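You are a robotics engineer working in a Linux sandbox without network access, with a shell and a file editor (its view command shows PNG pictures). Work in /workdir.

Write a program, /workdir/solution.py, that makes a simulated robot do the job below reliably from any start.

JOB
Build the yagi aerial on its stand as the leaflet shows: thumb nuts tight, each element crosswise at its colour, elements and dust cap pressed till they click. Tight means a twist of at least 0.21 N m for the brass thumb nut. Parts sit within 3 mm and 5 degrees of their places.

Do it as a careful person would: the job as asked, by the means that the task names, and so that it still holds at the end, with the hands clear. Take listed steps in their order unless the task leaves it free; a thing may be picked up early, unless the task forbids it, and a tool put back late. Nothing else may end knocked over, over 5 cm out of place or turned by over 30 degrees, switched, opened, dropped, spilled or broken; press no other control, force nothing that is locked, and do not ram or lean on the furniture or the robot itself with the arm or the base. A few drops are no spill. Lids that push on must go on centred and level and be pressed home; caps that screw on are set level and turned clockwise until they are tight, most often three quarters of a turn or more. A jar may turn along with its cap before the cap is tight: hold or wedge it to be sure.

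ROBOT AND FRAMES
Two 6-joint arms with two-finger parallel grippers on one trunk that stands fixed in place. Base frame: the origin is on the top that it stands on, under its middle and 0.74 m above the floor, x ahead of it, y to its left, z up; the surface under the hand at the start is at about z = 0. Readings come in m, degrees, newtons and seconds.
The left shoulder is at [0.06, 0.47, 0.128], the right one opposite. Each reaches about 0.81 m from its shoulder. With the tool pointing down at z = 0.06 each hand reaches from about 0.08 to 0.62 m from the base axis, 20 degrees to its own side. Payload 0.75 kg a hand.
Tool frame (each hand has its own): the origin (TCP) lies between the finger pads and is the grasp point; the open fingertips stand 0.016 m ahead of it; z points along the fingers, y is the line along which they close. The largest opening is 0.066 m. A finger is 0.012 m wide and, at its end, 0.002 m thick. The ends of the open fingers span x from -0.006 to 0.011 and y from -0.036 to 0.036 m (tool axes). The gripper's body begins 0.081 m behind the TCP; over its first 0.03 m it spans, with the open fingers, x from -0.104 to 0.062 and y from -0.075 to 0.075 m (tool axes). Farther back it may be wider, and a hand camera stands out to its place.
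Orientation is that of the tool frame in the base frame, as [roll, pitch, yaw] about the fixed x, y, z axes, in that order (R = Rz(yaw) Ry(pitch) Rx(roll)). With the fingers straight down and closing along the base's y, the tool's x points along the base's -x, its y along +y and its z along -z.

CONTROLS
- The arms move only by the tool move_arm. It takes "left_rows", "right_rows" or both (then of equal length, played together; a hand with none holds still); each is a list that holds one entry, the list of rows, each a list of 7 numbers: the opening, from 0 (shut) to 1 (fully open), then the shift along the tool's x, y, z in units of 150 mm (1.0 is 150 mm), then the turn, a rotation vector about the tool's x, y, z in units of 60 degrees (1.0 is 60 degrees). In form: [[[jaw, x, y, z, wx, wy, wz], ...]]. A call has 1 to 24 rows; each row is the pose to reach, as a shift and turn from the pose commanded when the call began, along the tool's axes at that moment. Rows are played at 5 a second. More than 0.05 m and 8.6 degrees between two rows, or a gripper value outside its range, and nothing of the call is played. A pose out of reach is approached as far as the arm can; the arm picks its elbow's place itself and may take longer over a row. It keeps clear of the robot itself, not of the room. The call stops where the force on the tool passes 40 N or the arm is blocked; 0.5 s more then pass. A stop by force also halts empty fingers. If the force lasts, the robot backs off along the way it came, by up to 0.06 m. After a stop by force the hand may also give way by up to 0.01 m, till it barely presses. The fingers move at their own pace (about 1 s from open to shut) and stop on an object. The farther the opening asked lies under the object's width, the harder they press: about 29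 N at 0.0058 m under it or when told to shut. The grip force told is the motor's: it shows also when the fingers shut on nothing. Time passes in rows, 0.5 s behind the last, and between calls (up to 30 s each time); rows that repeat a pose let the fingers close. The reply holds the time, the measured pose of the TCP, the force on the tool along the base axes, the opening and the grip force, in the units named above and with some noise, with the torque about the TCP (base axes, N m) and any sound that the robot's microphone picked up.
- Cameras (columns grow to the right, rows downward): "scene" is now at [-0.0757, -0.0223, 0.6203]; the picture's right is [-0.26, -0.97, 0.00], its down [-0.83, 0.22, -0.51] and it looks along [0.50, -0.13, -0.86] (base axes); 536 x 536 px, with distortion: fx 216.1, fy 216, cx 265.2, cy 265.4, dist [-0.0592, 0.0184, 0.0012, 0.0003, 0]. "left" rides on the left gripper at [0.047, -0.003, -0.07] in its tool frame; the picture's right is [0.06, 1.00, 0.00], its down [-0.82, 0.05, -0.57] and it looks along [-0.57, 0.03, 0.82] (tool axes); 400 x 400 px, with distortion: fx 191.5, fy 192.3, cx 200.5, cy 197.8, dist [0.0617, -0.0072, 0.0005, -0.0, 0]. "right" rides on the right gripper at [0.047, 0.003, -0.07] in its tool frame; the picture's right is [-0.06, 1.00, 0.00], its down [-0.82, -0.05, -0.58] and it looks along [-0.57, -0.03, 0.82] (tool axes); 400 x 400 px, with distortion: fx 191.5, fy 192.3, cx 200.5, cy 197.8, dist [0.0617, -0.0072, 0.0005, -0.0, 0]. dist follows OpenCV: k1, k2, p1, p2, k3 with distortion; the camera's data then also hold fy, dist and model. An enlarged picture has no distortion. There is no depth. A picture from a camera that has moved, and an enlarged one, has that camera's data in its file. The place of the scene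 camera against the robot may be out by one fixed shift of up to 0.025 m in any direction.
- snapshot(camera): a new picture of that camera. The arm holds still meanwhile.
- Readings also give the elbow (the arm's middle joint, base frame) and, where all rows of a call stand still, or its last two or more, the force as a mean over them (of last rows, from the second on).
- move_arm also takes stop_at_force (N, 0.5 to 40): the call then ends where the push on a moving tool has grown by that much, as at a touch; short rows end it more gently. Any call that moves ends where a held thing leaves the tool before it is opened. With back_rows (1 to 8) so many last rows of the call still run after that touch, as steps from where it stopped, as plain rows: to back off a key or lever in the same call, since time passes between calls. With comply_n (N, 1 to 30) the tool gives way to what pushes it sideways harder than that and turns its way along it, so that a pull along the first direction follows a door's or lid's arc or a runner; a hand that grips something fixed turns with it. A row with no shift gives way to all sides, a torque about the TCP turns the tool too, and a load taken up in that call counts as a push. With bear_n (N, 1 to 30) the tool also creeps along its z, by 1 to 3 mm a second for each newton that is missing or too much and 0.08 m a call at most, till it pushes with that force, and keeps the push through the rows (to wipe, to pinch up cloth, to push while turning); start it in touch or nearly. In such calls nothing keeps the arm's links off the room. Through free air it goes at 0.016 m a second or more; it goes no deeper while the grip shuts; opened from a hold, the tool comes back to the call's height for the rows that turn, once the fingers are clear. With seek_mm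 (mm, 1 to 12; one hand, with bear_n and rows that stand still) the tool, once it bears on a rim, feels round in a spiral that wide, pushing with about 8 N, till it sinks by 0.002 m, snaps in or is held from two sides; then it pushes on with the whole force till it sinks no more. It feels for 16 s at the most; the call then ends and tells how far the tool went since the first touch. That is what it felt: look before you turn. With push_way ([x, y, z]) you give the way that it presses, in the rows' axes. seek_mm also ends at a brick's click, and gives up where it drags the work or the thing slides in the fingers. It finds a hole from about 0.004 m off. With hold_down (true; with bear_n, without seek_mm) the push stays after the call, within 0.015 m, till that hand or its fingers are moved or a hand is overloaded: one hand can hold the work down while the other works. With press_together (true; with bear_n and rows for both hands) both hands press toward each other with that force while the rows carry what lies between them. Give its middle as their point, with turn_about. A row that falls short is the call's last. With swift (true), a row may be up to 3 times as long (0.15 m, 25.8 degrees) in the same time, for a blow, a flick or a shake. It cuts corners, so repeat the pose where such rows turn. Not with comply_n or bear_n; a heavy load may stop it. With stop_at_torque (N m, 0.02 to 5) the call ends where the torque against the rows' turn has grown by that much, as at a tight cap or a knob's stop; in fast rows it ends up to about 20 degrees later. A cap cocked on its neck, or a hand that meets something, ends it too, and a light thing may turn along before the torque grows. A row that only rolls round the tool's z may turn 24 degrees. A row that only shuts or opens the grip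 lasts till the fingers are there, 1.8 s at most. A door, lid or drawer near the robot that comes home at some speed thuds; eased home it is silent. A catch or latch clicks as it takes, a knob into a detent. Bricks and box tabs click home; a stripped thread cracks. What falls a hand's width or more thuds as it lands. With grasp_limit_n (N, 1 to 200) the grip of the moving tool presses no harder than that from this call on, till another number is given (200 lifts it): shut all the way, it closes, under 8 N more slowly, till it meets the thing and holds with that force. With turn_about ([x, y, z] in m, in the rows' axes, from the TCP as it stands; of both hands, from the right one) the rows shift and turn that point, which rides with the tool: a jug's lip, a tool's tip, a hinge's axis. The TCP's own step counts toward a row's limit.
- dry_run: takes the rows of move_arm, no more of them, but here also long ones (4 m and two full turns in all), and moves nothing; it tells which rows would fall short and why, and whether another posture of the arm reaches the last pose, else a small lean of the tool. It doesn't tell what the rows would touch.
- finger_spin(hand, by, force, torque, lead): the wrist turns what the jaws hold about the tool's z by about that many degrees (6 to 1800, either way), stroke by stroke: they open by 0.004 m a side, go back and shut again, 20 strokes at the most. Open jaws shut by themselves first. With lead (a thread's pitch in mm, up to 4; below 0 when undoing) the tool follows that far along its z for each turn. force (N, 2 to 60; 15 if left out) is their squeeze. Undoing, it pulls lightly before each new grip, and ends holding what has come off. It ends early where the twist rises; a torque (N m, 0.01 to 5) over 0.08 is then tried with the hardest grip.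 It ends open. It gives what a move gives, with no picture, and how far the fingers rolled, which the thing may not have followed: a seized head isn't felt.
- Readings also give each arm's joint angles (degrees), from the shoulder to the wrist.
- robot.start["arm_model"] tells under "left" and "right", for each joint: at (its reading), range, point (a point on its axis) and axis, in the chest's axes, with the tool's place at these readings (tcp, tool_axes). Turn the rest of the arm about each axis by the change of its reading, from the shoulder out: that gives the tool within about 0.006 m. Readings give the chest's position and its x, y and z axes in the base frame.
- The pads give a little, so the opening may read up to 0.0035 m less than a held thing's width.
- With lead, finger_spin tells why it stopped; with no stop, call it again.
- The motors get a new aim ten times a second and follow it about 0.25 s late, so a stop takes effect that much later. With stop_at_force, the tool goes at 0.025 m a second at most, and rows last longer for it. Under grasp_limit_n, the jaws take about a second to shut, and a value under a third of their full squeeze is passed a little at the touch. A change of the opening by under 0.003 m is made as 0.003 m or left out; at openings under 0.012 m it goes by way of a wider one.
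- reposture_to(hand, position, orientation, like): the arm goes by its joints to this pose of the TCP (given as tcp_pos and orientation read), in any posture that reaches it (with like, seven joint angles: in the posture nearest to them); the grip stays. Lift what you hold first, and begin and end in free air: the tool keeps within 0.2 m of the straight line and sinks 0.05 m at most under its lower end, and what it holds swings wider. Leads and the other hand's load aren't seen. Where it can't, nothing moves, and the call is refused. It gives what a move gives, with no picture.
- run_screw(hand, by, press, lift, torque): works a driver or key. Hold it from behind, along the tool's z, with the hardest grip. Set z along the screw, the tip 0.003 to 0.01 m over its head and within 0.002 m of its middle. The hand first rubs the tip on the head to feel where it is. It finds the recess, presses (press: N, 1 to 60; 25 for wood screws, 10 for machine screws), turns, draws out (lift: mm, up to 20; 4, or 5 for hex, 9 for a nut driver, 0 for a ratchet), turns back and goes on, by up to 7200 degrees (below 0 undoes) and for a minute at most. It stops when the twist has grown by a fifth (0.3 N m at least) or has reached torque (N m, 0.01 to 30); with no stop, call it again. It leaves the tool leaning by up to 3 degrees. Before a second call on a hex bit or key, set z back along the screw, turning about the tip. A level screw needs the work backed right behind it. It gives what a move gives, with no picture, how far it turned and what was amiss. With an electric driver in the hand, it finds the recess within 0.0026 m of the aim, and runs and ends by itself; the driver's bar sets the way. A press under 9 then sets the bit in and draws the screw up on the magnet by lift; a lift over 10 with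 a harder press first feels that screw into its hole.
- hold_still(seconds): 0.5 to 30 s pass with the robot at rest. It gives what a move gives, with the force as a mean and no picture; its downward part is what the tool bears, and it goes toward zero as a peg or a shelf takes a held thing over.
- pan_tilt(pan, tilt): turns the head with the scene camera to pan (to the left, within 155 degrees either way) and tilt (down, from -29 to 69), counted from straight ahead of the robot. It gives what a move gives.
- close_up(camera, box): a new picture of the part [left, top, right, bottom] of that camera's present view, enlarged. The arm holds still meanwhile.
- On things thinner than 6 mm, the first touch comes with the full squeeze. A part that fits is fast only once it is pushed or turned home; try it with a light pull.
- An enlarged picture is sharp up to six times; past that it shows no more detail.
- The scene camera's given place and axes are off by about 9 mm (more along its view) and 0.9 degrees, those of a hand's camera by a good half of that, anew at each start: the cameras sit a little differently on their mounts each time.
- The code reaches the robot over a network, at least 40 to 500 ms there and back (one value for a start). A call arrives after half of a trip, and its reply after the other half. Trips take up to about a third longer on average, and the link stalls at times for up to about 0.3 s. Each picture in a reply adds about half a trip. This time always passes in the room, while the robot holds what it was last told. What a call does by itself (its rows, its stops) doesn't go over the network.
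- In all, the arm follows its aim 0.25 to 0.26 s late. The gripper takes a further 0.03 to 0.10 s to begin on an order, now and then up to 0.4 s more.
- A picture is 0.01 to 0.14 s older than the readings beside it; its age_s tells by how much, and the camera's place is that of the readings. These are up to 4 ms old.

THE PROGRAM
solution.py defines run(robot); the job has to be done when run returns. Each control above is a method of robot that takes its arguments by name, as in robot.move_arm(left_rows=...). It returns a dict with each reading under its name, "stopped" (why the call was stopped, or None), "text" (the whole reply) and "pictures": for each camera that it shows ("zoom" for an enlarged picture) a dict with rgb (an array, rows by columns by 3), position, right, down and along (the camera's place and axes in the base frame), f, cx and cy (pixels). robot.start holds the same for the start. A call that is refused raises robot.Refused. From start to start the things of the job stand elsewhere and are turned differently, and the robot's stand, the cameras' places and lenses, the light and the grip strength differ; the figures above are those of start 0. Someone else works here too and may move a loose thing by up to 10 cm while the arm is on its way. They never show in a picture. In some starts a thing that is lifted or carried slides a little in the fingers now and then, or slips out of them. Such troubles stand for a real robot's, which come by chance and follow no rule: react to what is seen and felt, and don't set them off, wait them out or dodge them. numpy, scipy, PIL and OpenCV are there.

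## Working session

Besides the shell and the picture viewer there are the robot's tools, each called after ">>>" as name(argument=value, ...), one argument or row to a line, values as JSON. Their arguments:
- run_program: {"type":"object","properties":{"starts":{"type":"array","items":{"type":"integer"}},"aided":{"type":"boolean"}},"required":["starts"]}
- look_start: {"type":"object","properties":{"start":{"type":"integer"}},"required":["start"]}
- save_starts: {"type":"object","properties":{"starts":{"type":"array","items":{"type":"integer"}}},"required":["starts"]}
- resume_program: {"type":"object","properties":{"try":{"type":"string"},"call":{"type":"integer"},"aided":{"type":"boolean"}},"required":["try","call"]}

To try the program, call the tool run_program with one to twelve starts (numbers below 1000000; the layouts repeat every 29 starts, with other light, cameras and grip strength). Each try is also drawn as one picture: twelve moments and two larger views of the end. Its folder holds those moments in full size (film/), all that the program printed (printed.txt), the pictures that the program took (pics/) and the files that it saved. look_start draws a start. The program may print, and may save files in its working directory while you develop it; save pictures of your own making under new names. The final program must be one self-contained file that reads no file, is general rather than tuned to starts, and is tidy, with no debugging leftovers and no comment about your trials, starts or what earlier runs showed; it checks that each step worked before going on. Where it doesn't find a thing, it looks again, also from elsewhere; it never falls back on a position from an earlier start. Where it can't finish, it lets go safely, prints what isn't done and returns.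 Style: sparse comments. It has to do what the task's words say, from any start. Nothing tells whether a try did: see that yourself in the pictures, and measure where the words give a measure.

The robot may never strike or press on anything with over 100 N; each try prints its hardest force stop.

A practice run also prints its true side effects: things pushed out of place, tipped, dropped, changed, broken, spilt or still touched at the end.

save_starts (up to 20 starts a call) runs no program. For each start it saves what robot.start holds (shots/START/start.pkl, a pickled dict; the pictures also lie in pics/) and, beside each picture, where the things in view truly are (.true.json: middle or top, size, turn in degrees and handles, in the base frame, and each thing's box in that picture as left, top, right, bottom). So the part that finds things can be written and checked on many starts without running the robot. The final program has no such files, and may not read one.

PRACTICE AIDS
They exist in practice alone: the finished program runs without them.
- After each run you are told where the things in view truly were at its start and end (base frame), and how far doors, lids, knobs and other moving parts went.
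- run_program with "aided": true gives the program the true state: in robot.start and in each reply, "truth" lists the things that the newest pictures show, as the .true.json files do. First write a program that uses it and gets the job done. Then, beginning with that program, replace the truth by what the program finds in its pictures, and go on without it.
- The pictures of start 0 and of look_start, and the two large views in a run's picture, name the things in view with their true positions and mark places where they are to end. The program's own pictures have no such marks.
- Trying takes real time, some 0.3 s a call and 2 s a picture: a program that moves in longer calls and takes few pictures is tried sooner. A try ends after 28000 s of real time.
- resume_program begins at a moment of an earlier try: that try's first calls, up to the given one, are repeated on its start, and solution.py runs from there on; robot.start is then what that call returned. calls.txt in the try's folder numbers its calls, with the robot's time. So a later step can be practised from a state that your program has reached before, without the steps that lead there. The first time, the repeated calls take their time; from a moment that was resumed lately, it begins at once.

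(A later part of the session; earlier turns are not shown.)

```bash
cd /workdir && cat src/e_see.py
```

```text
SHAPES = dict(black=element_shape(66), white=dipole_shape(), red=element_shape(54), yellow=element_shape(51),
              blue=element_shape(48), nut=nut_shape(), cap=cap_shape(), boom=boom_shape(), stand=stand_shape())
MOUNTED = joined((SHAPES['stand'], np.eye(4)), (SHAPES['boom'], frame([0, 0, SEAT])))
COLOUR = dict(nut='yellow', cap='orange')
STOCK = dict(black=1, white=1, red=3, yellow=4, blue=4, nut=2, cap=1)
BENCH = (0.0, 0.66, 0.75)


def lying(p, yaw):
    """An element on its flat side, the head toward yaw, the middle of its body at p."""
    return frame(p, rz(yaw) @ ry(math.pi / 2)) @ frame(mm(0, 0, -10))


class Plan:
    """Masks of several views, laid on one level and seen from above."""

    def __init__(self, views, names, level, centre, size, step, hidden=()):
        self.centre, self.step, self.half, self.level = np.array(centre), step, round(size / step / 2), level
        n = (np.arange(2 * self.half + 1) - self.half) * step
        P = np.dstack([*np.meshgrid(centre[0] + n, centre[1] + n), np.full((len(n),) * 2, level)])
        self.layers = np.zeros(P.shape[:2] + (len(names),), np.float32)
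        free = (P[..., 0] > BENCH[0]) & (P[..., 0] < BENCH[1] + 0.1) & (abs(P[..., 1]) < BENCH[2])
        for view in views:
            uv = view.project(P)
            fresh = free & view.inside(uv)
            masks = np.dstack([view.paint[name] for name in names]) * ~view.shadow(hidden, 2)[..., None]
            self.layers[fresh] = view.sample(uv, masks).reshape(self.layers.shape)[fresh]
            free &= ~fresh

    def sweep(self, score, angles, count=1, apart=0.03):
        """The flat poses at which score(band) peaks; band gives a layer's mean over a rectangle (mm) of that pose."""
        found, size = [], self.layers.shape[:2]
        for angle in angles:
            turned = cv2.warpAffine(self.layers, cv2.getRotationMatrix2D((self.half, self.half), angle, 1), size).reshape(self.layers.shape)

            def band(layer, x0, x1, y0, y1):
                box = [max(1, round(v * MM / self.step)) | 1 for v in (x1 - x0, y1 - y0)]
                shift = [-round(v * MM / self.step / 2) for v in (y0 + y1, x0 + x1)]
                return np.roll(cv2.blur(np.ascontiguousarray(turned[..., layer]), box), shift, (0, 1))
            scores = score(band)
            for _ in range(count):
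                _, value, _, at = cv2.minMaxLoc(scores)
                cv2.circle(scores, at, round(apart / self.step), -9, -1)
                R = rz(angle * RAD)
                found.append((value, frame([*(self.centre + R[:2, :2] @ (np.array(at) - self.half) * self.step), self.level], R)))
        kept = []
        for value, T in sorted(found, key=lambda f: -f[0]):
            if all(np.linalg.norm(T[:2, 3] - U[:2, 3]) > apart for _, U in kept):
                kept.append((value, T))
        return kept[:count]

    def patches(self, layer, least):
        """The outlines of the layer's patches of at least this area."""
        mask = cv2.morphologyEx((self.layers[..., layer] > 0.5).astype(np.uint8), cv2.MORPH_OPEN, np.ones((3, 3)))
        outlines = cv2.findContours(mask, cv2.RETR_EXTERNAL, cv2.CHAIN_APPROX_NONE)[0]
        return [((c[:, 0] - self.half) * self.step + self.centre).astype(np.float32)
                for c in outlines if cv2.contourArea(c) * self.step ** 2 > least]


def fit_long(views, shape, guesses, prior, reach=14):
    """Fits a long part that may reach over several views."""
    middle = np.mean(shape.solids[0].corners, 0)
    view = min(views, key=lambda v: np.linalg.norm(v.project(apply(guesses[0], middle)) - v.w / 2))
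    fit = best_fit(view, shape, guesses, reach, prior, reaches=(8, 5, 3))
    return fit_shape(views, shape, fit.T, prior, reaches=(5, 3))


def find_stand(views, hidden):
    plan = Plan(views, ['dark'], 0.008, (0.3, 0), 1.5, 0.003, hidden)
    value, T = plan.sweep(lambda band: band(0, -255, 255, -33, 33) - 0.4 * (band(0, -255, 255, 45, 60) + band(0, -255, 255, -60, -45)),
                          np.arange(0, 180, 1.5))[0]
    if value < 0.4:
        return None
    eye = views[0].eye
    guesses = [frame(eye + (T[:3, 3] - eye) * (1 + rise / eye[2]), T[:3, :3] @ rz(turn)) @ frame(mm(-228, 0, -8))
               for turn in (0, math.pi) for rise in np.arange(-0.045, 0.046, 0.009)]
    fit = fit_long(views, SHAPES['stand'], guesses, doubt(0.03, (0.8, 0.8, 3)), 20)
    return fit.T if fit.score > 0.35 else None


def marks_match(views, T):
    """How well the coloured marks of a boom at T, and the bare metal beside them, show in the views."""
    spots = np.array([[x, y, 0] for x in np.r_[SOCKETS, 0.49] for y in (-0.0085, 0.0085)])
    hits = []
    for view in views:
        uv = view.project(apply(T, spots))
        for colour in ('red', 'yellow', 'blue'):
            wanted = np.repeat([kind == colour for kind in ORDER + [None]], 2)
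            hits.append((view.sample(uv, view.paint[colour]) * np.where(wanted, 1, -1))[view.inside(uv)].sum())
    return sum(hits)


def find_boom(views, hidden):
    plan = Plan(views, ['red', 'yellow', 'blue'], 0.02, (0.3, 0), 1.5, 0.003, hidden)

    def score(band):
        runs = [band(0, -80, 0, -12, 12), band(1, 10, 120, -12, 12), band(2, 130, 240, -12, 12)]
        return sum(runs) + 2 * np.minimum.reduce(runs)
    value, T = plan.sweep(score, np.arange(0, 360, 2))[0]
    if value < 0.5:
        return None
    fits = [fit_long(views, SHAPES['boom'], [T @ frame(mm(x, 0, 0), rz(a * RAD)) @ frame(mm(-230, 0, 0)) for a in (-1.5, 0, 1.5)],
                     doubt((0.02, 0.02, 0.004), (1, 1, 3)), 10) for x in (-20, 0, 20)]
    return max(fits, key=lambda fit: fit.score + 0.02 * marks_match(views, fit.T)).T


def find_furniture(views, hidden):
    """The leaflet, the cartons and the wooden blocks, as (shape, pose)."""
    found = []
    plan = Plan(views, ['white'], 0.0, (0.3, 0), 1.5, 0.003, hidden)
    for outline in plan.patches(0, 0.012):
        hull = cv2.approxPolyDP(cv2.convexHull(outline), 0.008, True)[:, 0].astype(float)
        sides = [pair for pair in zip(hull, np.roll(hull, 1, 0)) if np.linalg.norm(pair[0] - pair[1]) > 0.2]
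        a, b = sorted(min(sides or [hull[:2]], key=lambda pair: pair[0][0] + pair[1][0]), key=lambda p: p[1])
        shape, half = Shape(0), max(np.linalg.norm(b - a), 0.42) / 2 + 0.004
        shape.solids = [Solid([[x, y, z] for x, z in ((-0.004, 0), (0.2, 0), (0.08, 0.27), (0.11, 0.27)) for y in (-half, half)])]
        found.append((shape, frame([*(a + b) / 2, 0], rz(heading(b - a) - math.pi / 2))))
    plan = Plan(views, ['wood'], 0.015, (0.3, 0), 1.36, 0.002, hidden)
    for outline in plan.patches(0, 0.004):
        centre, size, angle = cv2.minAreaRect(outline)
        T = frame([*centre, 0], rz((angle + (90 if size[0] < size[1] else 0)) * RAD))
        if outline[:, 0].max() > BENCH[1] + 0.08:
            shape = Shape(0)
            shape.solids = [block([outline[:, 0].min() + 0.005, outline[:, 1].min(), 0], [0.9, outline[:, 1].max(), 0.11])]
            found.append((shape, np.eye(4)))
        else:
            shapes = [box_shape(length, 0.06, 0.02) for length in (0.192, 0.224)]
            fit, shape = max(((fit_long(views, s, [T], doubt((0.01, 0.01, 0.003), (1, 1, 3))), s) for s in shapes), key=lambda f: f[0].score)
            found.append((shape, frame([*fit.T[:2, 3], 0], rz(heading(fit.T[:, 0])))))
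    return found


def blobs(view, hidden):
    """Patches of the parts' colours that are about a part's size, as (colour, place)."""
    found, free = [], ~view.shadow(hidden, 2)
    for colour, least in (('white', 200), ('red', 70), ('yellow', 110), ('blue', 70), ('orange', 70)):
        mask = (view.paint[colour] * free).astype(np.uint8)
        thin = view.pixels(0.009 if colour == 'white' else 0.004, view.on_level((view.w / 2, view.h / 2), 0))
        mask = cv2.morphologyEx(mask, cv2.MORPH_OPEN, np.ones((int(np.clip(thin, 2, 25)),) * 2))
        count, labels, stats, centres = cv2.connectedComponentsWithStats(mask)
        for k in range(1, count):
            p = view.on_level(centres[k], 0.01)
            unit_area = view.pixels(MM, p) ** 2 / max(unit(p - view.eye) @ view.pose[:3, 2], 0.3)
            area = stats[k, 4] / unit_area
            if view.ray(centres[k])[2] < -0.2 and BENCH[0] < p[0] < BENCH[1] and abs(p[1]) < BENCH[2] and least < area < 2600:
                spots = np.argwhere(labels == k)[:, ::-1].astype(np.float32)
                pieces = 2 if area > (1300 if colour == 'yellow' else 900) else 1
                split = cv2.kmeans(spots, pieces, None, (cv2.TERM_CRITERIA_MAX_ITER, 10, 0), 2, cv2.KMEANS_PP_CENTERS)[2]
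                found += [(colour, view.on_level(uv, 0.01)) for uv in split]
    return found


def dark_spots(views, centre, size, hidden):
    """Places that look like a dark body between two bright rods."""
    plan = Plan(views, ['black', 'wire'], 0.008, centre, size, 0.0015, hidden)

    def score(band):
        body = band(0, -6, 6, -6, 6)
        rods = [np.minimum(band(1, -2, 2, a, a + 18) * 2.5, 1) for a in (13, -31)]
        return body * (1.2 + 0.5 * (rods[0] + rods[1]) + 0.5 * np.minimum(*rods)) - band(0, -27, 27, -27, 27)
    return [T[:3, 3] for value, T in plan.sweep(score, np.arange(0, 180, 10), 4) if value > 0.8]


def painted(view, kind, T, covers=()):
    """The share of a part's body that shows its colour."""
    P = apply(T, SHAPES[kind].solids[0].corners)
    P = np.vstack([P.mean(0) + (P - P.mean(0)) * k for k in (0.5, 0.75)])
    for solid in covers:
        P = P[~solid.hides(view.eye, P, 0.001)]
    uv = view.project(P)
    uv = uv[view.inside(uv)]
    return float(view.sample(uv, view.paint[COLOUR.get(kind, kind)]).mean()) if len(uv) else 0.0


def rods_show(view, T, covers):
    """How much of the black element's rod stands out brightly, on its better side."""
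    shares = []
    for side in (-1, 1):
        P = apply(T, [mm(0, side * y, 4.8) for y in np.arange(13, 31, 1.5)])
        uv = view.project(P)
        normal = unit(uv[-1] - uv[0])[::-1] * [1, -1] * max(view.pixels(0.003, P[0]), 2.5)
        middle = np.max([view.sample(uv + k * normal).min(1) for k in (-0.3, 0, 0.3)], 0)
        beside = np.maximum(*(view.sample(uv + k * normal).min(1) for k in (-1.2, 1.2)))
        hidden = np.any([solid.hides(view.eye, P) for solid in covers] + [~view.inside(uv)], 0)
        shares.append(np.mean((middle > beside * 1.15 + 6) & ~hidden))
    return max(shares)


def recognise(view, colour, place, covers, floor, slack=0.005):
    """The kind and the pose of the part that shows as a patch at place; floor(p) is the height of the ground there."""
    results = []
    uv, reach = view.project(place), view.pixels(slack, place)
    scale = view.pixels(MM, place)
    reaches = tuple(int(np.clip(k * scale, low, 14)) for k, low in ((3.5, 4), (2, 3), (1.2, 3)))
    for kind in [kind for kind in STOCK if COLOUR.get(kind, kind) == colour]:
        shape, paint = SHAPES[kind], view.paint[colour]
        if kind in COLOUR:
            p = view.on_level(uv, floor(place) + 0.009) - 0.009 * EZ
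            fit = best_fit(view, shape, [frame(p)], reach, doubt((0.01, 0.01, 0.003), 2), covers, 1, reaches, paint)
        else:
            p = view.on_level(uv, floor(place) + (0.008 if kind == 'white' else 0.006))
            prior = doubt((0.01, 0.01, 0.004), (9, 9, 20))
            guesses = [lying(p, a) @ frame(mm(0, 0, 2)) for a in np.arange(24) * 15 * RAD]
            fit = best_fit(view, shape, guesses, reach, prior, covers, 4, reaches, paint)
            if fit.score < 0.62 and scale > 1.5:
                middle = frame(mm(0, 0, 10))
                guesses = [fit.T @ middle @ frame(R=rx(turn) @ rot(np.array([0, a, b]) * RAD)) @ inv(middle)
                           for turn in (0, math.pi) for a in (-22, 0, 22) for b in (-22, 0, 22)]
                fit = max(fit, best_fit(view, shape, guesses, reach, prior, covers, 4, reaches, paint), key=lambda f: f.score)
        fit.score *= 0.5 + 0.5 * min(1, painted(view, kind, fit.T, covers) / 0.7)
        if kind == 'black':
            fit.score *= min(1, 0.4 + rods_show(view, fit.T, covers))
        fit.shown = fit.count / max(1, len(shape.seen(apply(inv(fit.T), view.eye))[0]))
        results.append((kind, fit))
    return max(results, key=lambda r: r[1].score)
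```

```bash
cd /workdir && cat src/f_cell.py
```

```text
class Thing:
    def __init__(self, kind, T, shape=None, sure=False):
        self.kind, self.shape, self.sure, self.built = kind, shape or SHAPES[kind], sure, False
        self.put(T)

    def put(self, T):
        if self.kind in ORDER and T[2, 0] > 0.3:
            T = T @ frame(R=rz(math.pi))
        self.T, self.solids, self.points = T, [s.moved(T) for s in self.shape.solids], apply(T, self.shape.points)
        self.lo, self.hi = self.points.min(0), self.points.max(0)
        self.middle = self.solids[0].corners.mean(0)


def fixture(kind, *solids):
    shape = Shape(0)
    shape.solids = list(solids)
    return Thing(kind, np.eye(4), shape)


def wires(solid, step):
    """Points on the lines between a solid's corners that lie on its surface."""
    P = [a + (b - a) * t for a, b in itertools.combinations(solid.corners, 2)
         for t in np.linspace(0, 1, 2 + int(np.linalg.norm(b - a) / step))]
    P = np.array(P)[solid.distance(np.array(P)) > -1e-4]
    return P[np.unique(np.floor(P / step), axis=0, return_index=True)[1]]


@functools.lru_cache(None)
def gripper(width):
    """The hand at this opening (mm), in the tool's frame."""
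    s = Shape(0)
    lump = Solid([mm(x, y, z) for x, z in ((-30, -76), (-72, -72), (-110, -92), (-90, -145), (-30, -145)) for y in (-32, 32)])
    s.solids = finger_solids(width * MM) + [
        block(mm(-33, -39 - width / 2, -81), mm(29, 39 + width / 2, -54)), block(mm(-39, -79, -119), mm(39, 79, -77)),
        block(mm(30, -23, -108), mm(66, 23, -67)), block(mm(-43, -39, -230), mm(43, 39, -115)), lump]
    tips = mm(*[[x, side * (width / 2 + y), 16] for x in (-1.8, 3.2, 8.2) for y in (0, 2.3) for side in (-1, 1)])
    s.points = np.vstack([tips] + [wires(solid, 0.008 if k < 2 else 0.02) for k, solid in enumerate(s.solids)])
    return s


def gap(shape, T, things, most=0.03):
    """The clearance between a shape at T and the things, up to most."""
    P = apply(T, shape.points)
    lo, hi, back = P.min(0), P.max(0), inv(T)
    for thing in things:
        if (thing.lo - hi).max() > most or (lo - thing.hi).max() > most:
            continue
        near = P[((P > thing.lo - most) & (P < thing.hi + most)).all(1)]
        if len(near):
            most = min(most, *(solid.distance(near).min() for solid in thing.solids))
        near = apply(back, thing.points[((thing.points > lo - most) & (thing.points < hi + most)).all(1)])
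        if len(near):
            most = min(most, *(solid.distance(near).min() for solid in shape.solids))
    return most


def lowest(shape, T):
    return (shape.points @ T[2, :3]).min() + T[2, 3]


class Cell:
    """The robot, what is known of its bench, and safe ways across it."""

    def __init__(self, robot):
        self.robot = robot
        self.arms = [Arm(robot, hand) for hand in ('left', 'right')]
        self.body = [fixture('trunk', prism((0, 0), 0.06, 0, 0.04)), fixture('pole', prism((0, 0), 0.035, 0, 0.7))]
        self.body += [fixture('base', prism(arm.chain.base, 0.112, 0, 0.021, 8), prism(arm.chain.base, 0.08, 0, 0.17)) for arm in self.arms]
        self.furniture, self.parts, self.stand, self.boom = [], [], None, None
        self.scene_error = np.eye(4)

    def things(self, *without):
        every = self.body + self.furniture + [self.stand, self.boom] + self.parts
        return [t for t in every if t is not None and t not in without and all(t is not arm.load for arm in self.arms)]

    def room(self, arm, q, things, width=None, most=0.03):
        """The clearance of hand, forearm and load at these readings."""
        T, pts, _ = arm.chain.links(q + arm.bent(q))
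        hand = gripper(round((arm.width if width is None else width) / MM / 2) * 2)
        least = gap(hand, T, things, min(most, lowest(hand, T)))
        forearm = np.linspace(pts[2], pts[3], 6)
        least = min([least] + [s.distance(forearm).min() - 0.04 for t in things if t.hi[2] > 0.2 for s in t.solids])
        if arm.load is not None:
            least = gap(arm.load.shape, T @ arm.hold, things, min(least, lowest(arm.load.shape, T @ arm.hold)))
        return least

    def route(self, arm, goal, start=None, margin=0.025):
        """Readings to pass on the way to goal, or None."""
        start, things = arm.q if start is None else start, self.things()
        ends = [(arm.pose(q), self.room(arm, q, things)) for q in (start, goal)]

        def free(a, b):
            count = max(2, int(abs((b - a) * [3, 3, 2, 1, 1, 1]).max() / (0.04 if arm.load is self.boom else 0.07)))
            for t in sorted(np.arange(1, count + 1) / count, key=lambda t: abs(t - 0.5)):
                q = a + (b - a) * t
                T = arm.pose(q)
                need = min([margin] + [room - 0.002 + 0.25 * np.linalg.norm(T[:3, 3] - U[:3, 3]) for U, room in ends])
                if self.room(arm, q, things) < need:
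                    return False
            return True

        def raised(T, height):
            qs = (arm.solve(frame([*(T[:2, 3] + (arm.chain.base[:2] - T[:2, 3]) * k), max(height, T[2, 3])], T[:3, :3]), RAD) for k in (0, 0.15))
            return next((q for q in qs if q is not None), None)

        def ways():
            yield []
            for height in (0.11, 0.17, 0.24):
                up, over = (raised(T, height) for T, _ in ends)
                yield from ([up], [over], [up, over])
            up, over = (raised(T, 0.15) for T, _ in ends)
            for x, y, z in itertools.product((0.29, 0.25, 0.32), (0.15, 0.3, 0.0), (0.17, 0.23)):
                middle = arm.solve(frame([x, y * np.sign(arm.chain.base[1]), z], pointing(0)), 0)
                if middle is not None:
                    turn = [np.r_[middle[:5], q[5]] for q in (start, goal)]
                    yield from ([up, *turn, over], [up, turn[0], over], [up, turn[1], over])
        for way in ways():
            path = [start] + [q for q in way if q is not None] + [goal]
            if all(free(a, b) for a, b in zip(path, path[1:])):
                return path[1:]
        return None

    def travel(self, arm, goal):
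        for other in self.arms:
            if other is not arm:
                self.park(other)
        self.drive(arm, goal)

    def drive(self, arm, goal):
        if not arm.synced:
            arm.sync()
        path = self.route(arm, goal) or self.route(arm, goal, margin=0.01)
        if path is None:
            raise Trouble('no free way for the %s arm' % arm.hand)
        stop = arm.follow(path)
        if stop:
            raise Trouble(stop)

    def park(self, arm):
        goal = np.array([-72, -17, 94, 0, 103, 0]) * RAD
        if abs(arm.q - goal).max() > 0.1:
            self.drive(arm, goal)

    def viewpoints(self, arm, place, distances=(0.19,), leans=(0, -25, 20), step=30):
        """Readings at which the camera has place just above its fingers."""
        things = self.things()
        for distance, lean, yaw in itertools.product(distances, leans, range(0, 360, step)):
            T = frame(R=pointing(yaw * RAD, lean * RAD))
            T[:3, 3] = place - apply(T @ arm.mount(), unit(np.array([0, -0.36, 1])) * distance)
            q = arm.solve(T)
            if q is not None and q[4] > 0.3 and self.room(arm, q, things) > 0.028:
                yield q

    def effort(self, a, b):
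        return float(abs((a - b) * [1.5, 1.5, 1, 1, 1, 1]).max())

    def solids(self, *kinds):
        return [s for t in self.things() if t.kind in kinds for s in t.solids]

    def floor(self, p):
        plate = self.stand.solids[0]
        return 0.008 if plate.distance(np.array([p[0], p[1], 0.004])) < 0 else 0.0

    def scene_views(self, pans=(0, 28, -28)):
        spots = {0: [(0.3, 0.2), (0.3, -0.2), (0.55, 0), (0.15, 0)], 28: [(0.2, 0.55), (0.48, 0.5)], -28: [(0.2, -0.55), (0.48, -0.5)]}
        views = []
        for arm in self.arms:
            self.park(arm)
        for pan in pans:
            self.robot.pan_tilt(pan=pan, tilt=56)
            whole = self.robot.snapshot(camera='scene')['pictures']['scene']
            view = View(whole, self.scene_error @ camera_pose(whole))
            for spot in spots[pan]:
                size = int(view.f * 0.8)
                corner = np.clip(view.project([*spot, 0]) - size / 2, 0, view.w - size).astype(int).tolist()
                pic = self.robot.close_up(camera='scene', box=corner + [c + size for c in corner])['pictures']['zoom']
                views.append(View(pic, self.scene_error @ camera_pose(pic)))
        return views

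    def find_fixtures(self):
        for _ in range(3):
            views = self.scene_views()
            T = find_stand(views[:4], self.solids('trunk', 'base'))
            if T is not None:
                break
        else:
            raise Trouble('the stand is not to be seen')
        self.stand = Thing('stand', frame([*T[:2, 3], 0], rz(heading(T[:, 0]))))
        self.scene_error = self.stand.T @ inv(T)
        for view in views:
            view.pose = self.scene_error @ view.pose
        self.survey(views)

    def survey(self, views=None):
        """Finds everything that the head's camera shows."""
        views = views or self.scene_views()
        if self.boom is None or not self.boom.built:
            T = find_boom(views, self.solids('trunk', 'base', 'stand'))
            if T is not None:
                self.boom = Thing('boom', frame([*T[:2, 3], 0.02], rz(heading(T[:, 0]))))
        if not self.furniture:
            self.furniture = [Thing('furniture', T, shape) for shape, T in find_furniture(views, self.solids('trunk', 'base', 'boom'))]
        self.sight(views, (0.3, 0), 1.5, False)

    def sight(self, views, centre, size, close, covers=()):
        """Brings the list of loose parts in line with what these views show."""
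        things = [t for t in self.things() if t.kind != 'pole']
        big = [s for t in things if t.kind not in STOCK or t.built for s in t.solids] + list(covers)
        hidden = [s for t in things if t.built or t.kind in ('trunk', 'base', 'boom') or t.hi[2] > 0.1 for s in t.solids] + list(covers)
        spots = [(colour, p, view) for view in views for colour, p in blobs(view, hidden)]
        if not any(t.kind == 'black' and (t.built or t.sure and np.linalg.norm(t.middle[:2] - centre) > size) for t in self.parts):
            spots += [('black', p, min(views, key=lambda v: abs(v.project(p) - v.w / 2).max())) for p in dark_spots(views, centre, size, hidden)]
        found = []
        for colour, p, view in sorted(spots, key=lambda s: abs(s[2].project(s[1]) - s[2].w / 2).max()):
            if any(colour == c and np.linalg.norm(p - t.middle) < (0.012 if close else 0.022) for c, t, _ in found):
                continue
            kind, fit = recognise(view, colour, p, big, self.floor)
            if fit.score > 0.52 and fit.shown > 0.4 or colour != 'black' and fit.score > 0.3:
                sure = close and fit.shown > 0.65 and fit.score > 0.6 and view.pixels(MM, p) > 1.2
                found.append((colour, Thing(kind, fit.T, sure=bool(sure)), fit.score))
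        blacks = sorted((f for f in found if f[0] == 'black'), key=lambda f: -f[2])
        found = [thing for colour, thing, _ in found if colour != 'black'] + [f[1] for f in blacks[:1]]

        def exposed(thing):
            P = thing.solids[0].corners
            return any(v.inside(v.project(P), 6).all() and not any(s.hides(v.eye, P, 0.003).any() for s in big) for v in views)
        for old in [t for t in self.things() if t.kind in STOCK and not t.built]:
            alike = [t for t in found if COLOUR.get(t.kind, t.kind) == COLOUR.get(old.kind, old.kind)]
            twin = min(alike, key=lambda t: np.linalg.norm(t.middle - old.middle), default=None)
            apart = 1.0 if twin is None else np.linalg.norm(twin.middle - old.middle)
            if apart < 0.024:
                found.remove(twin)
                if twin.sure or not (old.sure and apart < 0.016 or close):
                    old.kind, old.shape, old.sure = twin.kind, twin.shape, twin.sure
                    old.put(twin.T)
            elif exposed(old) and (close or old.kind != 'black' or twin):
                self.parts.remove(old)
        self.parts += found

    def measure_fingers(self, arm):
        """Where the camera sits against the fingertips: (pose in the tool's frame, information)."""
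        results = []
        for width in (0.04, WIDEST):
            arm.grip(width)
            view = arm.look(mm(0, 0, 8), 0.09, True)
            guesses = [frame(view.pose[:3, 2] * depth) for depth in np.arange(-0.015, 0.016, 0.005)]
            fit = best_fit(view, finger_shape(arm.width), guesses, 45, doubt(0.01, 0.6))
            if fit.score > 0.4:
                results.append((inv(fit.T) @ view.pose, about(fit.info, fit.T[:3, 3], view.eye)))
        return results

    def calibrate(self):
        """Learns each arm's errors and the stand's true place from views of the stand."""
        sigma = np.r_[np.array([1.2, 1.2, 1.2, 2.5, 2.5, 2.5]) * RAD, np.array([0.01, 0.06, 0.1, 0.5, 0.5, 0.5]) * RAD, [0.006] * 3, [0.6 * RAD] * 3]
        prior = np.diag(np.r_[sigma, sigma, 0.03, 0.03, 0.0004, 0.03 * RAD, 0.03 * RAD, 1.5 * RAD] ** -2.0)
        first, mounts, sights, fit_floor = self.stand.T, [], [], np.linalg.inv(doubt(0.0005, 0.12))

        def rows(k, q):
            arm, J = self.arms[k], np.zeros((6, 42))
            J[:, 18 * k:18 * k + 18], J[:, 36:] = arm.slope(q), -np.eye(6)
            J[:3, 39:] = -np.cross(np.eye(3), (arm.pose(q) @ arm.mount())[:3, 3] - self.stand.T[:3, 3]).T
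            return J

        def adjust():
            for _ in range(4):
                x = np.r_[self.arms[0].errors, self.arms[1].errors, between(first, self.stand.T)]
                terms = [(np.eye(6, 42, 18 * k + 12), between(self.arms[k].mount(), M), W) for k, M, W in mounts]
                terms += [(rows(k, q), between(self.arms[k].pose(q) @ self.arms[k].mount(), self.stand.T @ M), W) for k, q, M, W in sights]
                H, g = prior.copy(), -prior @ x
                for J, r, W in terms:
                    W = W / max(1, (r @ W @ r / 20) ** 0.5)
                    H, g = H + J.T @ W @ J, g + J.T @ W @ r
                step = np.linalg.solve(H, g)
                for k, arm in enumerate(self.arms):
                    arm.errors = arm.errors + step[18 * k:18 * k + 18]
                before = self.stand.T
                self.stand.put(nudged(before, step[36:]))
                self.scene_error = self.stand.T @ inv(before) @ self.scene_error
                for thing in self.furniture + self.parts + [self.boom] * bool(self.boom):
                    thing.put(self.stand.T @ inv(before) @ thing.T)
            return np.linalg.inv(H)

        def floored(info, floor):
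            return np.linalg.inv(np.linalg.inv(info + doubt(1, 60)) + floor)
        cov = adjust()
        for k, arm in enumerate(self.arms):
            marks = [apply(self.stand.T, mm(x, 0, 25)) for x in (45, 425)]
            options = [(q, x) for x, mark in zip((45, 425), marks) for q in self.viewpoints(arm, mark, (0.22,), (0, -30, 30), 30)
                       if arm.pose(q)[2, 3] > 0.115 and self.room(arm, q, self.things(), most=0.06) > 0.055]
            good = 0
            while options and good < 9:
                def gain(option):
                    J = rows(k, option[0])
                    return np.linalg.slogdet(np.eye(6) + np.linalg.solve(4 * fit_floor, J @ cov @ J.T))[1] - 1.2 * self.effort(arm.q, option[0])
                q, x = options.pop(int(np.argmax([gain(o) for o in options])))
                self.travel(arm, q)
                if not any(m[0] == k for m in mounts):
                    mounts += [(k, M, floored(info, fit_floor / 4)) for M, info in self.measure_fingers(arm)]
                    cov = adjust()
                mark = apply(self.stand.T, mm(x, 0, 25))
                view = arm.look(mark, 0.26)
                J = rows(k, arm.q)
                vague = np.linalg.inv(about(np.linalg.inv(J @ cov @ J.T + fit_floor), view.eye, mark))
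                spread = np.sqrt(np.diag(vague)[:3].max())
                offsets = [np.zeros(6)] + list(np.random.default_rng(good).multivariate_normal(np.zeros(6), vague, 40 if spread > 0.004 else 0))
                guesses = [nudged(frame(mark), d) @ inv(frame(mark)) @ self.stand.T for d in offsets]
                covers = arm.fingers() + self.solids('boom')
                fit = best_fit(view, SHAPES['stand'], guesses, view.pixels(0.008 + 3 * spread, mark),
                               about(np.linalg.inv(vague * 4), mark, self.stand.T[:3, 3]), covers, 5, (12, 8, 5, 3))
                if fit.score > 0.5:
                    good += 1
                    sights.append((k, arm.q, inv(fit.T) @ view.pose, floored(about(fit.info, fit.T[:3, 3], view.eye), fit_floor)))
                    cov = adjust()
                self.debug('cal', arm.hand, x, 'score', fit.score, 'spread', spread * 1e3, 'miss', (apply(fit.T, mm(x, 0, 25)) - mark) * 1e3)
            if good < 4 or not any(m[0] == k for m in mounts):
                raise Trouble('the %s camera does not make out the stand' % arm.hand)
        self.debug('errors', [np.r_[a.errors[:12] / RAD, a.errors[12:15] * 1e3, a.errors[15:] / RAD] for a in self.arms], self.stand.T[:3, 3] * 1e3)
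        self.debug('resid', np.array([between(self.arms[k].pose(q) @ self.arms[k].mount(), self.stand.T @ M) for k, q, M, W in sights]).std(0) * [1e3, 1e3, 1e3, 57, 57, 57])
```

```bash
cd /workdir && cat src/g_hands.py
```

```text
BACK = 0.035


class Grasp:
    """A way to hold a part: the tool's pose in the part's frame, and the width between the fingers."""

    def __init__(self, point, approach, closing, width, cost=0.0, centre=3.2):
        self.T = frame(point, np.c_[np.cross(closing, approach), closing, approach]) @ frame(mm(-centre, 0, -16))
        self.width, self.cost, self.opening = width * MM, cost, (width + 14) * MM


def backed(T, distance):
    return T @ frame([0, 0, -distance])


def raised(T, height):
    return shifted(T, EZ * height)


def squared(hold, kind):
    """The hold with the part's sides flat on the pads."""
    closing = hold[1, :3]
    side = unit(closing * [1, 1, 0] if kind in COLOUR else closing * (abs(closing) == abs(closing).max()))
    return hold @ frame(R=rot(np.cross(side, closing)))


@functools.lru_cache(None)
def grasps(kind):
    """Ways to carry a part as it lies."""
    if kind in ORDER:
        down = EX
        styles = ([(mm(-3.2, 0, 11), EY, 24, 0.3), (mm(3.5, 0, 9), EZ, 42, 0), (mm(3, 0, 27), EY, 10, 1), (mm(2.5, 0, -7.5), EY, 8, 1.5)]
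                  if kind == 'white' else [(mm(3.6, 0, 14), EY, 18, 0), (mm(3, 0, 4), EZ, 32.6, 0.3), (mm(2.5, 0, -7.5), EY, 8, 1.2)])
    else:
        down, width = -EZ, 30 if kind == 'nut' else 16
        styles = [(mm(0, 0, 4 if kind == 'nut' else 5), rz(a * RAD)[:, 0], width, 0) for a in range(0, 180, 15)]
    found, alone = [], [Thing(kind, np.eye(4))]
    for (point, closing, width, cost), tilt, side, rise in itertools.product(styles, (0, 15, -15, 30, -30), (1, -1), (0, 2.5)):
        lift = (rise + 5 * abs(math.sin(tilt * RAD))) * MM
        if kind in ORDER or not rise:
            grasp = Grasp(point - down * lift, rot(closing * tilt * RAD) @ down, closing * side, width,
                          cost + abs(tilt) / (30 if kind in ORDER else 5) + rise / 3, dict(nut=0.0, cap=2.0).get(kind, 3.2))
            if gap(gripper(round(width) + 5), grasp.T, alone) > 0.0014:
                found.append(grasp)
    return found


@functools.lru_cache(None)
def slanted(kind):
    """Ways to take a lying element so that the hand can stand it up."""
    found = []
    for tilt, cost in ((40, 0), (35, 0.3), (44, 0.3)):
        approach = np.array([math.cos(tilt * RAD), 0, -math.sin(tilt * RAD)])
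        if kind == 'white':
            corner, wire = mm(-8, 0, 20.9), mm(0, 0, 13.7)
            point = corner + approach * ((wire - corner) @ approach - 3 * MM) + np.cross(EY, approach) * MM
        else:
            point = mm(4.2, 0, 15.8) + np.cross(EY, approach) * 5 * MM
        found.append(Grasp(point, approach, EY, 24 if kind == 'white' else 18, cost))
    return found


class Hands(Cell):
    """Finding, taking and laying down loose things."""

    def reachable(self, arm, T, opening, things, back=BACK):
        """How free (up to 5 mm) the fingers are on their way in to T; below zero where they cannot go."""
        qs = [arm.solve(backed(T, d)) for d in (0, back)]
        if any(q is None or q[4] < 0.22 or q[2] < 0.33 for q in qs):
            return -1.0
        hand = gripper(round(opening / MM / 2) * 2)
        if lowest(hand, T) < -0.001 or gap(hand, T, things, 0.002) < 0.0002:
            return -1.0
        return min([gap(hand, backed(T, d), things, 0.005) for d in (0.003, 0.012, 0.024)] + [self.room(arm, qs[1], things, opening, 0.005)])

    def choices(self, T, options, things, arms=None, count=6):
        """The best (cost, arm, grasp) for a part at T."""
        ranked = []
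        for arm, grasp in itertools.product(arms or self.arms, options):
            q = arm.solve(T @ grasp.T)
            if q is not None:
                lean = math.acos(min(1, -(T @ grasp.T)[2, 2]))
                ranked.append((grasp.cost + 0.5 * lean + 0.15 * self.effort(q, arm.q) + max(0, 0.8 - q[2]) * 2, arm, grasp))
        found = []
        for cost, arm, grasp in sorted(ranked, key=lambda r: r[0]):
            if len(found) >= count and cost > sorted(f[0] for f in found)[count - 1]:
                break
            for spare, extra in ((14, 0), (9, 0.8), (6, 2)):
                fitted = copy.copy(grasp)
                fitted.opening = grasp.width + spare * MM
                room = self.reachable(arm, T @ grasp.T, fitted.opening, things)
                if room > 0.0015:
                    found.append((cost + extra + max(0, 0.0045 - room) * 700, arm, fitted))
                    if room > 0.003:
                        break
        return sorted(found, key=lambda f: f[0])[:count]

    def inspect(self, place, arms=None, skip=0, span=0.2):
        """Looks closely at a place and what lies round it."""
        options = []
        for arm in sorted(arms or self.arms, key=lambda a: np.linalg.norm(a.chain.base[:2] - place[:2])):
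            tall = [s for t in self.things() if t.kind != 'pole' and t.hi[2] > 0.015 and (t.built or t.kind not in STOCK) for s in t.solids]
            around = place + mm(*[[x, y, 2] for x in (-12, 0, 12) for y in (-12, 0, 12)])
            for q in self.viewpoints(arm, place, (0.19,) if not skip else (0.19, 0.25)):
                eye = (arm.pose(q) @ arm.mount())[:3, 3]
                hidden = np.mean(np.any([s.hides(eye, around) for s in tall], 0))
                options.append((self.effort(q, arm.q) + 4 * hidden + 1.5 * (1 + arm.pose(q)[2, 2]) * 8, arm, q))
            if len(options) > 3:
                break
        options.sort(key=lambda o: o[0])
        for _, arm, q in options[min(skip * 5, len(options) - 1):]:
            if self.route(arm, q) is not None:
                arm.jaw = 1.0
                self.travel(arm, q)
                self.sight([arm.look(place, span)], place[:2], span * 1.4, True, arm.fingers())
                return

    def loose(self, kind):
        return [t for t in self.parts if t.kind == kind and not t.built]

    def confirm(self, part):
        """Makes sure of a part's pose; false if it is not there."""
        for skip in range(3):
            if part not in self.parts or part.sure:
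                break
            self.inspect(part.middle, skip=skip)
        if part in self.parts and not part.sure:
            self.parts.remove(part)
        return part in self.parts

    def find(self, kind, near):
        """A loose part of this kind, closely seen."""
        def hiding_places():
            yield from self.lost
            yield None
            yield from (np.array([0.15, y, 0.01]) for y in (0.62, -0.62))
            yield from (apply(self.stand.T, mm(x, 0, 10)) for x in (-20, 90, 400, 490, 250))
            yield from (np.array([x, y, 0.01]) for x, y in itertools.product((0.06, 0.3), (0.64, -0.64)))
            yield from (np.array([x, y * side, 0.01]) for side, x in zip((1, -1, 1, -1), (0.2, 0.33, 0.46, 0.1)) for y in np.arange(-0.6, 0.61, 0.15))
            yield None
        for place in hiding_places():
            while self.loose(kind):
                part = min(self.loose(kind), key=lambda t: np.linalg.norm(t.middle - near) - 0.05 * t.sure)
                if self.confirm(part) and part.kind == kind:
                    self.lost = []
                    return part
                self.lost.append(part.middle)
            if place is None:
                self.survey()
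            else:
                self.inspect(place, span=0.3)
        raise Trouble('no %s part is to be found' % kind)

    def refit(self, view, thing, T, slack, turn, covers):
        """The pose of a thing that should be within slack (m) of T."""
        scale = view.pixels(MM, apply(T, thing.shape.solids[0].corners.mean(0)))
        paint = view.paint.get(COLOUR.get(thing.kind, thing.kind))
        reaches = tuple(int(np.clip(k * scale, 3, 14)) for k in (3, 2, 1.2, 0.8))
        prior = doubt(slack, turn)
        fits = [fit_shape([view], thing.shape, T, prior, covers, reaches, paint)]
        if fits[0].score < 0.68:
            fits.append(best_fit(view, thing.shape, [T], 2 * slack / MM * scale, prior, covers, 1, reaches, paint))
        return max(fits, key=lambda fit: fit.score)

    def covers(self, arm, place, *without):
        near = [t for t in self.things(*without) if t.kind != 'pole' and max((t.lo - place).max(), (place - t.hi).max()) < 0.07]
        load = [s.moved(arm.pose() @ arm.hold) for s in arm.load.shape.solids] if arm.load else []
        return arm.fingers() + load + [s for t in near for s in t.solids]

    def pick(self, arm, part, grasp):
        arm.jaw = min(1.0, grasp.opening / WIDEST)
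        self.travel(arm, arm.solve(backed(part.T @ grasp.T, BACK), 0))
        upright = 1.5 if part.kind in COLOUR else 5
        for distance in (0.02, 0.009):
            view = arm.look(part.middle, 0.085)
            fit = self.refit(view, part, part.T, 0.005, upright, self.covers(arm, part.middle, part))
            self.debug('pick', part.kind, arm.hand, 'score', fit.score, 'shift', between(part.T, fit.T) * [1e3, 1e3, 1e3, 57, 57, 57], 'low', lowest(part.shape, fit.T) * 1e3)
            if fit.score < 0.5 or abs(fit.T[:3, 3] - part.T[:3, 3]).max() > 0.015:
                part.sure = False
                arm.move(backed(arm.pose(), 0.02))
                raise Trouble('the %s part is not where it was' % part.kind)
            part.put(fit.T)
            arm.move(backed(part.T @ grasp.T, distance), 0.005)
        goal = part.T @ grasp.T
        arm.settle(backed(goal, 0.009))
        stop = arm.move(goal, 0.003)
        arm.settle(goal, 0.0009, tries=2)
        self.debug('   at', between(goal, arm.pose()) * [1e3, 1e3, 1e3, 57, 57, 57], stop)
        width = arm.grip(0)
        arm.load, arm.hold = part, inv(arm.pose()) @ part.T
        self.debug('   width', width * 1e3, grasp.width * 1e3)
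        if not grasp.width - 0.005 < width < grasp.width + 0.003:
            self.release(arm, grasp.opening)
            raise Trouble('the fingers missed the %s part' % part.kind)
        arm.move(raised(arm.pose(), 0.03))
        self.check_hold(arm)

    def check_hold(self, arm, turn=3, covers=()):
        """Measures how the load sits in the fingers; returns the view, in the base frame."""
        part = arm.load
        view = arm.look(apply(arm.hold, mm(0, 0, 3)), 0.09, True)
        covers = arm.fingers(True) + [s.moved(inv(arm.pose())) for s in covers]
        hold = squared(arm.hold, part.kind)
        fit = self.refit(view, part, hold, 0.002, (1.2, turn, 1.2), covers)
        if fit.score < 0.62:
            pads = frame(mm(3, 0, 11))
            turned = [pads @ frame(R=ry(a * RAD)) @ inv(pads) @ hold for a in (0, -10, 10, -22, 22, -35, 35)]
            slid = max((self.refit(view, part, T, 0.005, (2, 6, 2), covers) for T in turned), key=lambda fit: fit.score)
            fit = slid if slid.score > fit.score + 0.06 else fit
        self.debug('   hold', part.kind, fit.score, between(arm.hold, fit.T) * [1e3, 1e3, 1e3, 57, 57, 57])
        if fit.score < 0.45 or arm.width < 0.004:
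            raise Trouble('the %s part has slipped' % part.kind)
        arm.hold, view.pose = fit.T, arm.pose() @ view.pose
        return view

    def release(self, arm, opening, back=BACK):
        part = arm.load
        part.put(arm.pose() @ arm.hold)
        part.sure, arm.load = False, None
        arm.grip(opening)
        arm.move(backed(arm.pose(), back))

    def lay(self, arm, T, opening):
        part = arm.load
        self.travel(arm, arm.solve(raised(T, 0.025) @ inv(arm.hold), 0))
        self.check_hold(arm)
        arm.move(raised(T, 0.008) @ inv(arm.hold))
        arm.move(T @ inv(arm.hold), 0.003)
        self.release(arm, opening)
        part.put(T)
        part.sure = True

    def spots(self, part, near, extra=()):
        """Free places on the bench for a part, the nearest first."""
        things = self.things(part) + list(extra)
        places = [np.array([x, y, 0.0]) for x in np.arange(0.13, 0.48, 0.025) for y in np.arange(-0.6, 0.61, 0.04)]
        disc = Shape(0)
        disc.solids = [prism((0, 0), 0.036, 0.001, 0.02, 16)]
        return (p for p in sorted(places, key=lambda p: np.linalg.norm((p - near)[:2])) if gap(disc, frame(p), things, 0.012) >= 0.012)

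    def restage(self, part, takers, near, extra=()):
        """Lays a part where one of the takers, each (arm, grasp), can get it."""
        things = self.things(part)
        carriers = [c for arm in self.arms for c in self.choices(part.T, grasps(part.kind), things, [arm], 5)]
        carriers.sort(key=lambda c: c[0])
        best, half = None, 0.008 if part.kind == 'white' else 0.006
        for count, p in enumerate(self.spots(part, near, extra) if carriers else []):
            if best and count > best[-1] + 12:
                break
            for yaw, (taker, slant) in itertools.product(np.arange(12) * 30 * RAD, takers):
                T = lying(p + EZ * half, yaw) if part.kind in ORDER else frame(p, rz(yaw))
                q = taker.solve(T @ slant.T, 12 * RAD)
                if q is None or q[4] < 0.5 or q[2] < 0.7:
                    continue
                base = slant.cost + 2 * np.linalg.norm((p - near)[:2]) + 0.3 * abs(q[3]) + 0.1 * abs(q[5])
                if best and base + carriers[0][0] > best[0] or self.reachable(taker, T @ slant.T, slant.opening + 0.01, things + list(extra)) < 0.004:
                    continue
                for cost, arm, grasp in carriers:
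                    there = arm.solve(T @ grasp.T)
                    if there is not None:
                        cost += base + 0.15 * self.effort(there, arm.solve(part.T @ grasp.T)) + 0.3 * (arm is not taker)
                        if (not best or cost < best[0]) and self.reachable(arm, T @ grasp.T, grasp.opening, things) > 0.003:
                            best = (cost, arm, grasp, T, count)
        if not best:
            raise Trouble('no way to move the %s part' % part.kind)
        _, arm, grasp, T, _ = best
        self.debug('restage', part.kind, arm.hand, 'width', grasp.width, 'open', grasp.opening, 'from', part.middle * 1e3, 'to', T[:3, 3] * 1e3)
        self.pick(arm, part, grasp)
        self.lay(arm, T, grasp.width + 0.012)

    def fetch(self, kind, takers, near):
        """Gets a part of this kind into the hand of one of the takers; returns that arm."""
        for moved in range(3):
            part = self.find(kind, near)
            things = self.things(part)
            direct = [c for arm in self.arms for c in self.choices(part.T, [g for a, g in takers if a is arm], things, [arm], 1)]
            cost, arm, grasp = min(direct, key=lambda c: c[0], default=(9, None, None))
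            self.debug('fetch', kind, part.middle * 1e3, 'cost', cost)
            if cost < 2.5 + 2 * moved:
                self.pick(arm, part, grasp)
                return arm
            self.restage(part, takers if kind in ORDER else [(a, g) for a, g in takers if g is grasps(kind)[0]], near)
        raise Trouble('the %s part is hard to get at' % kind)
```

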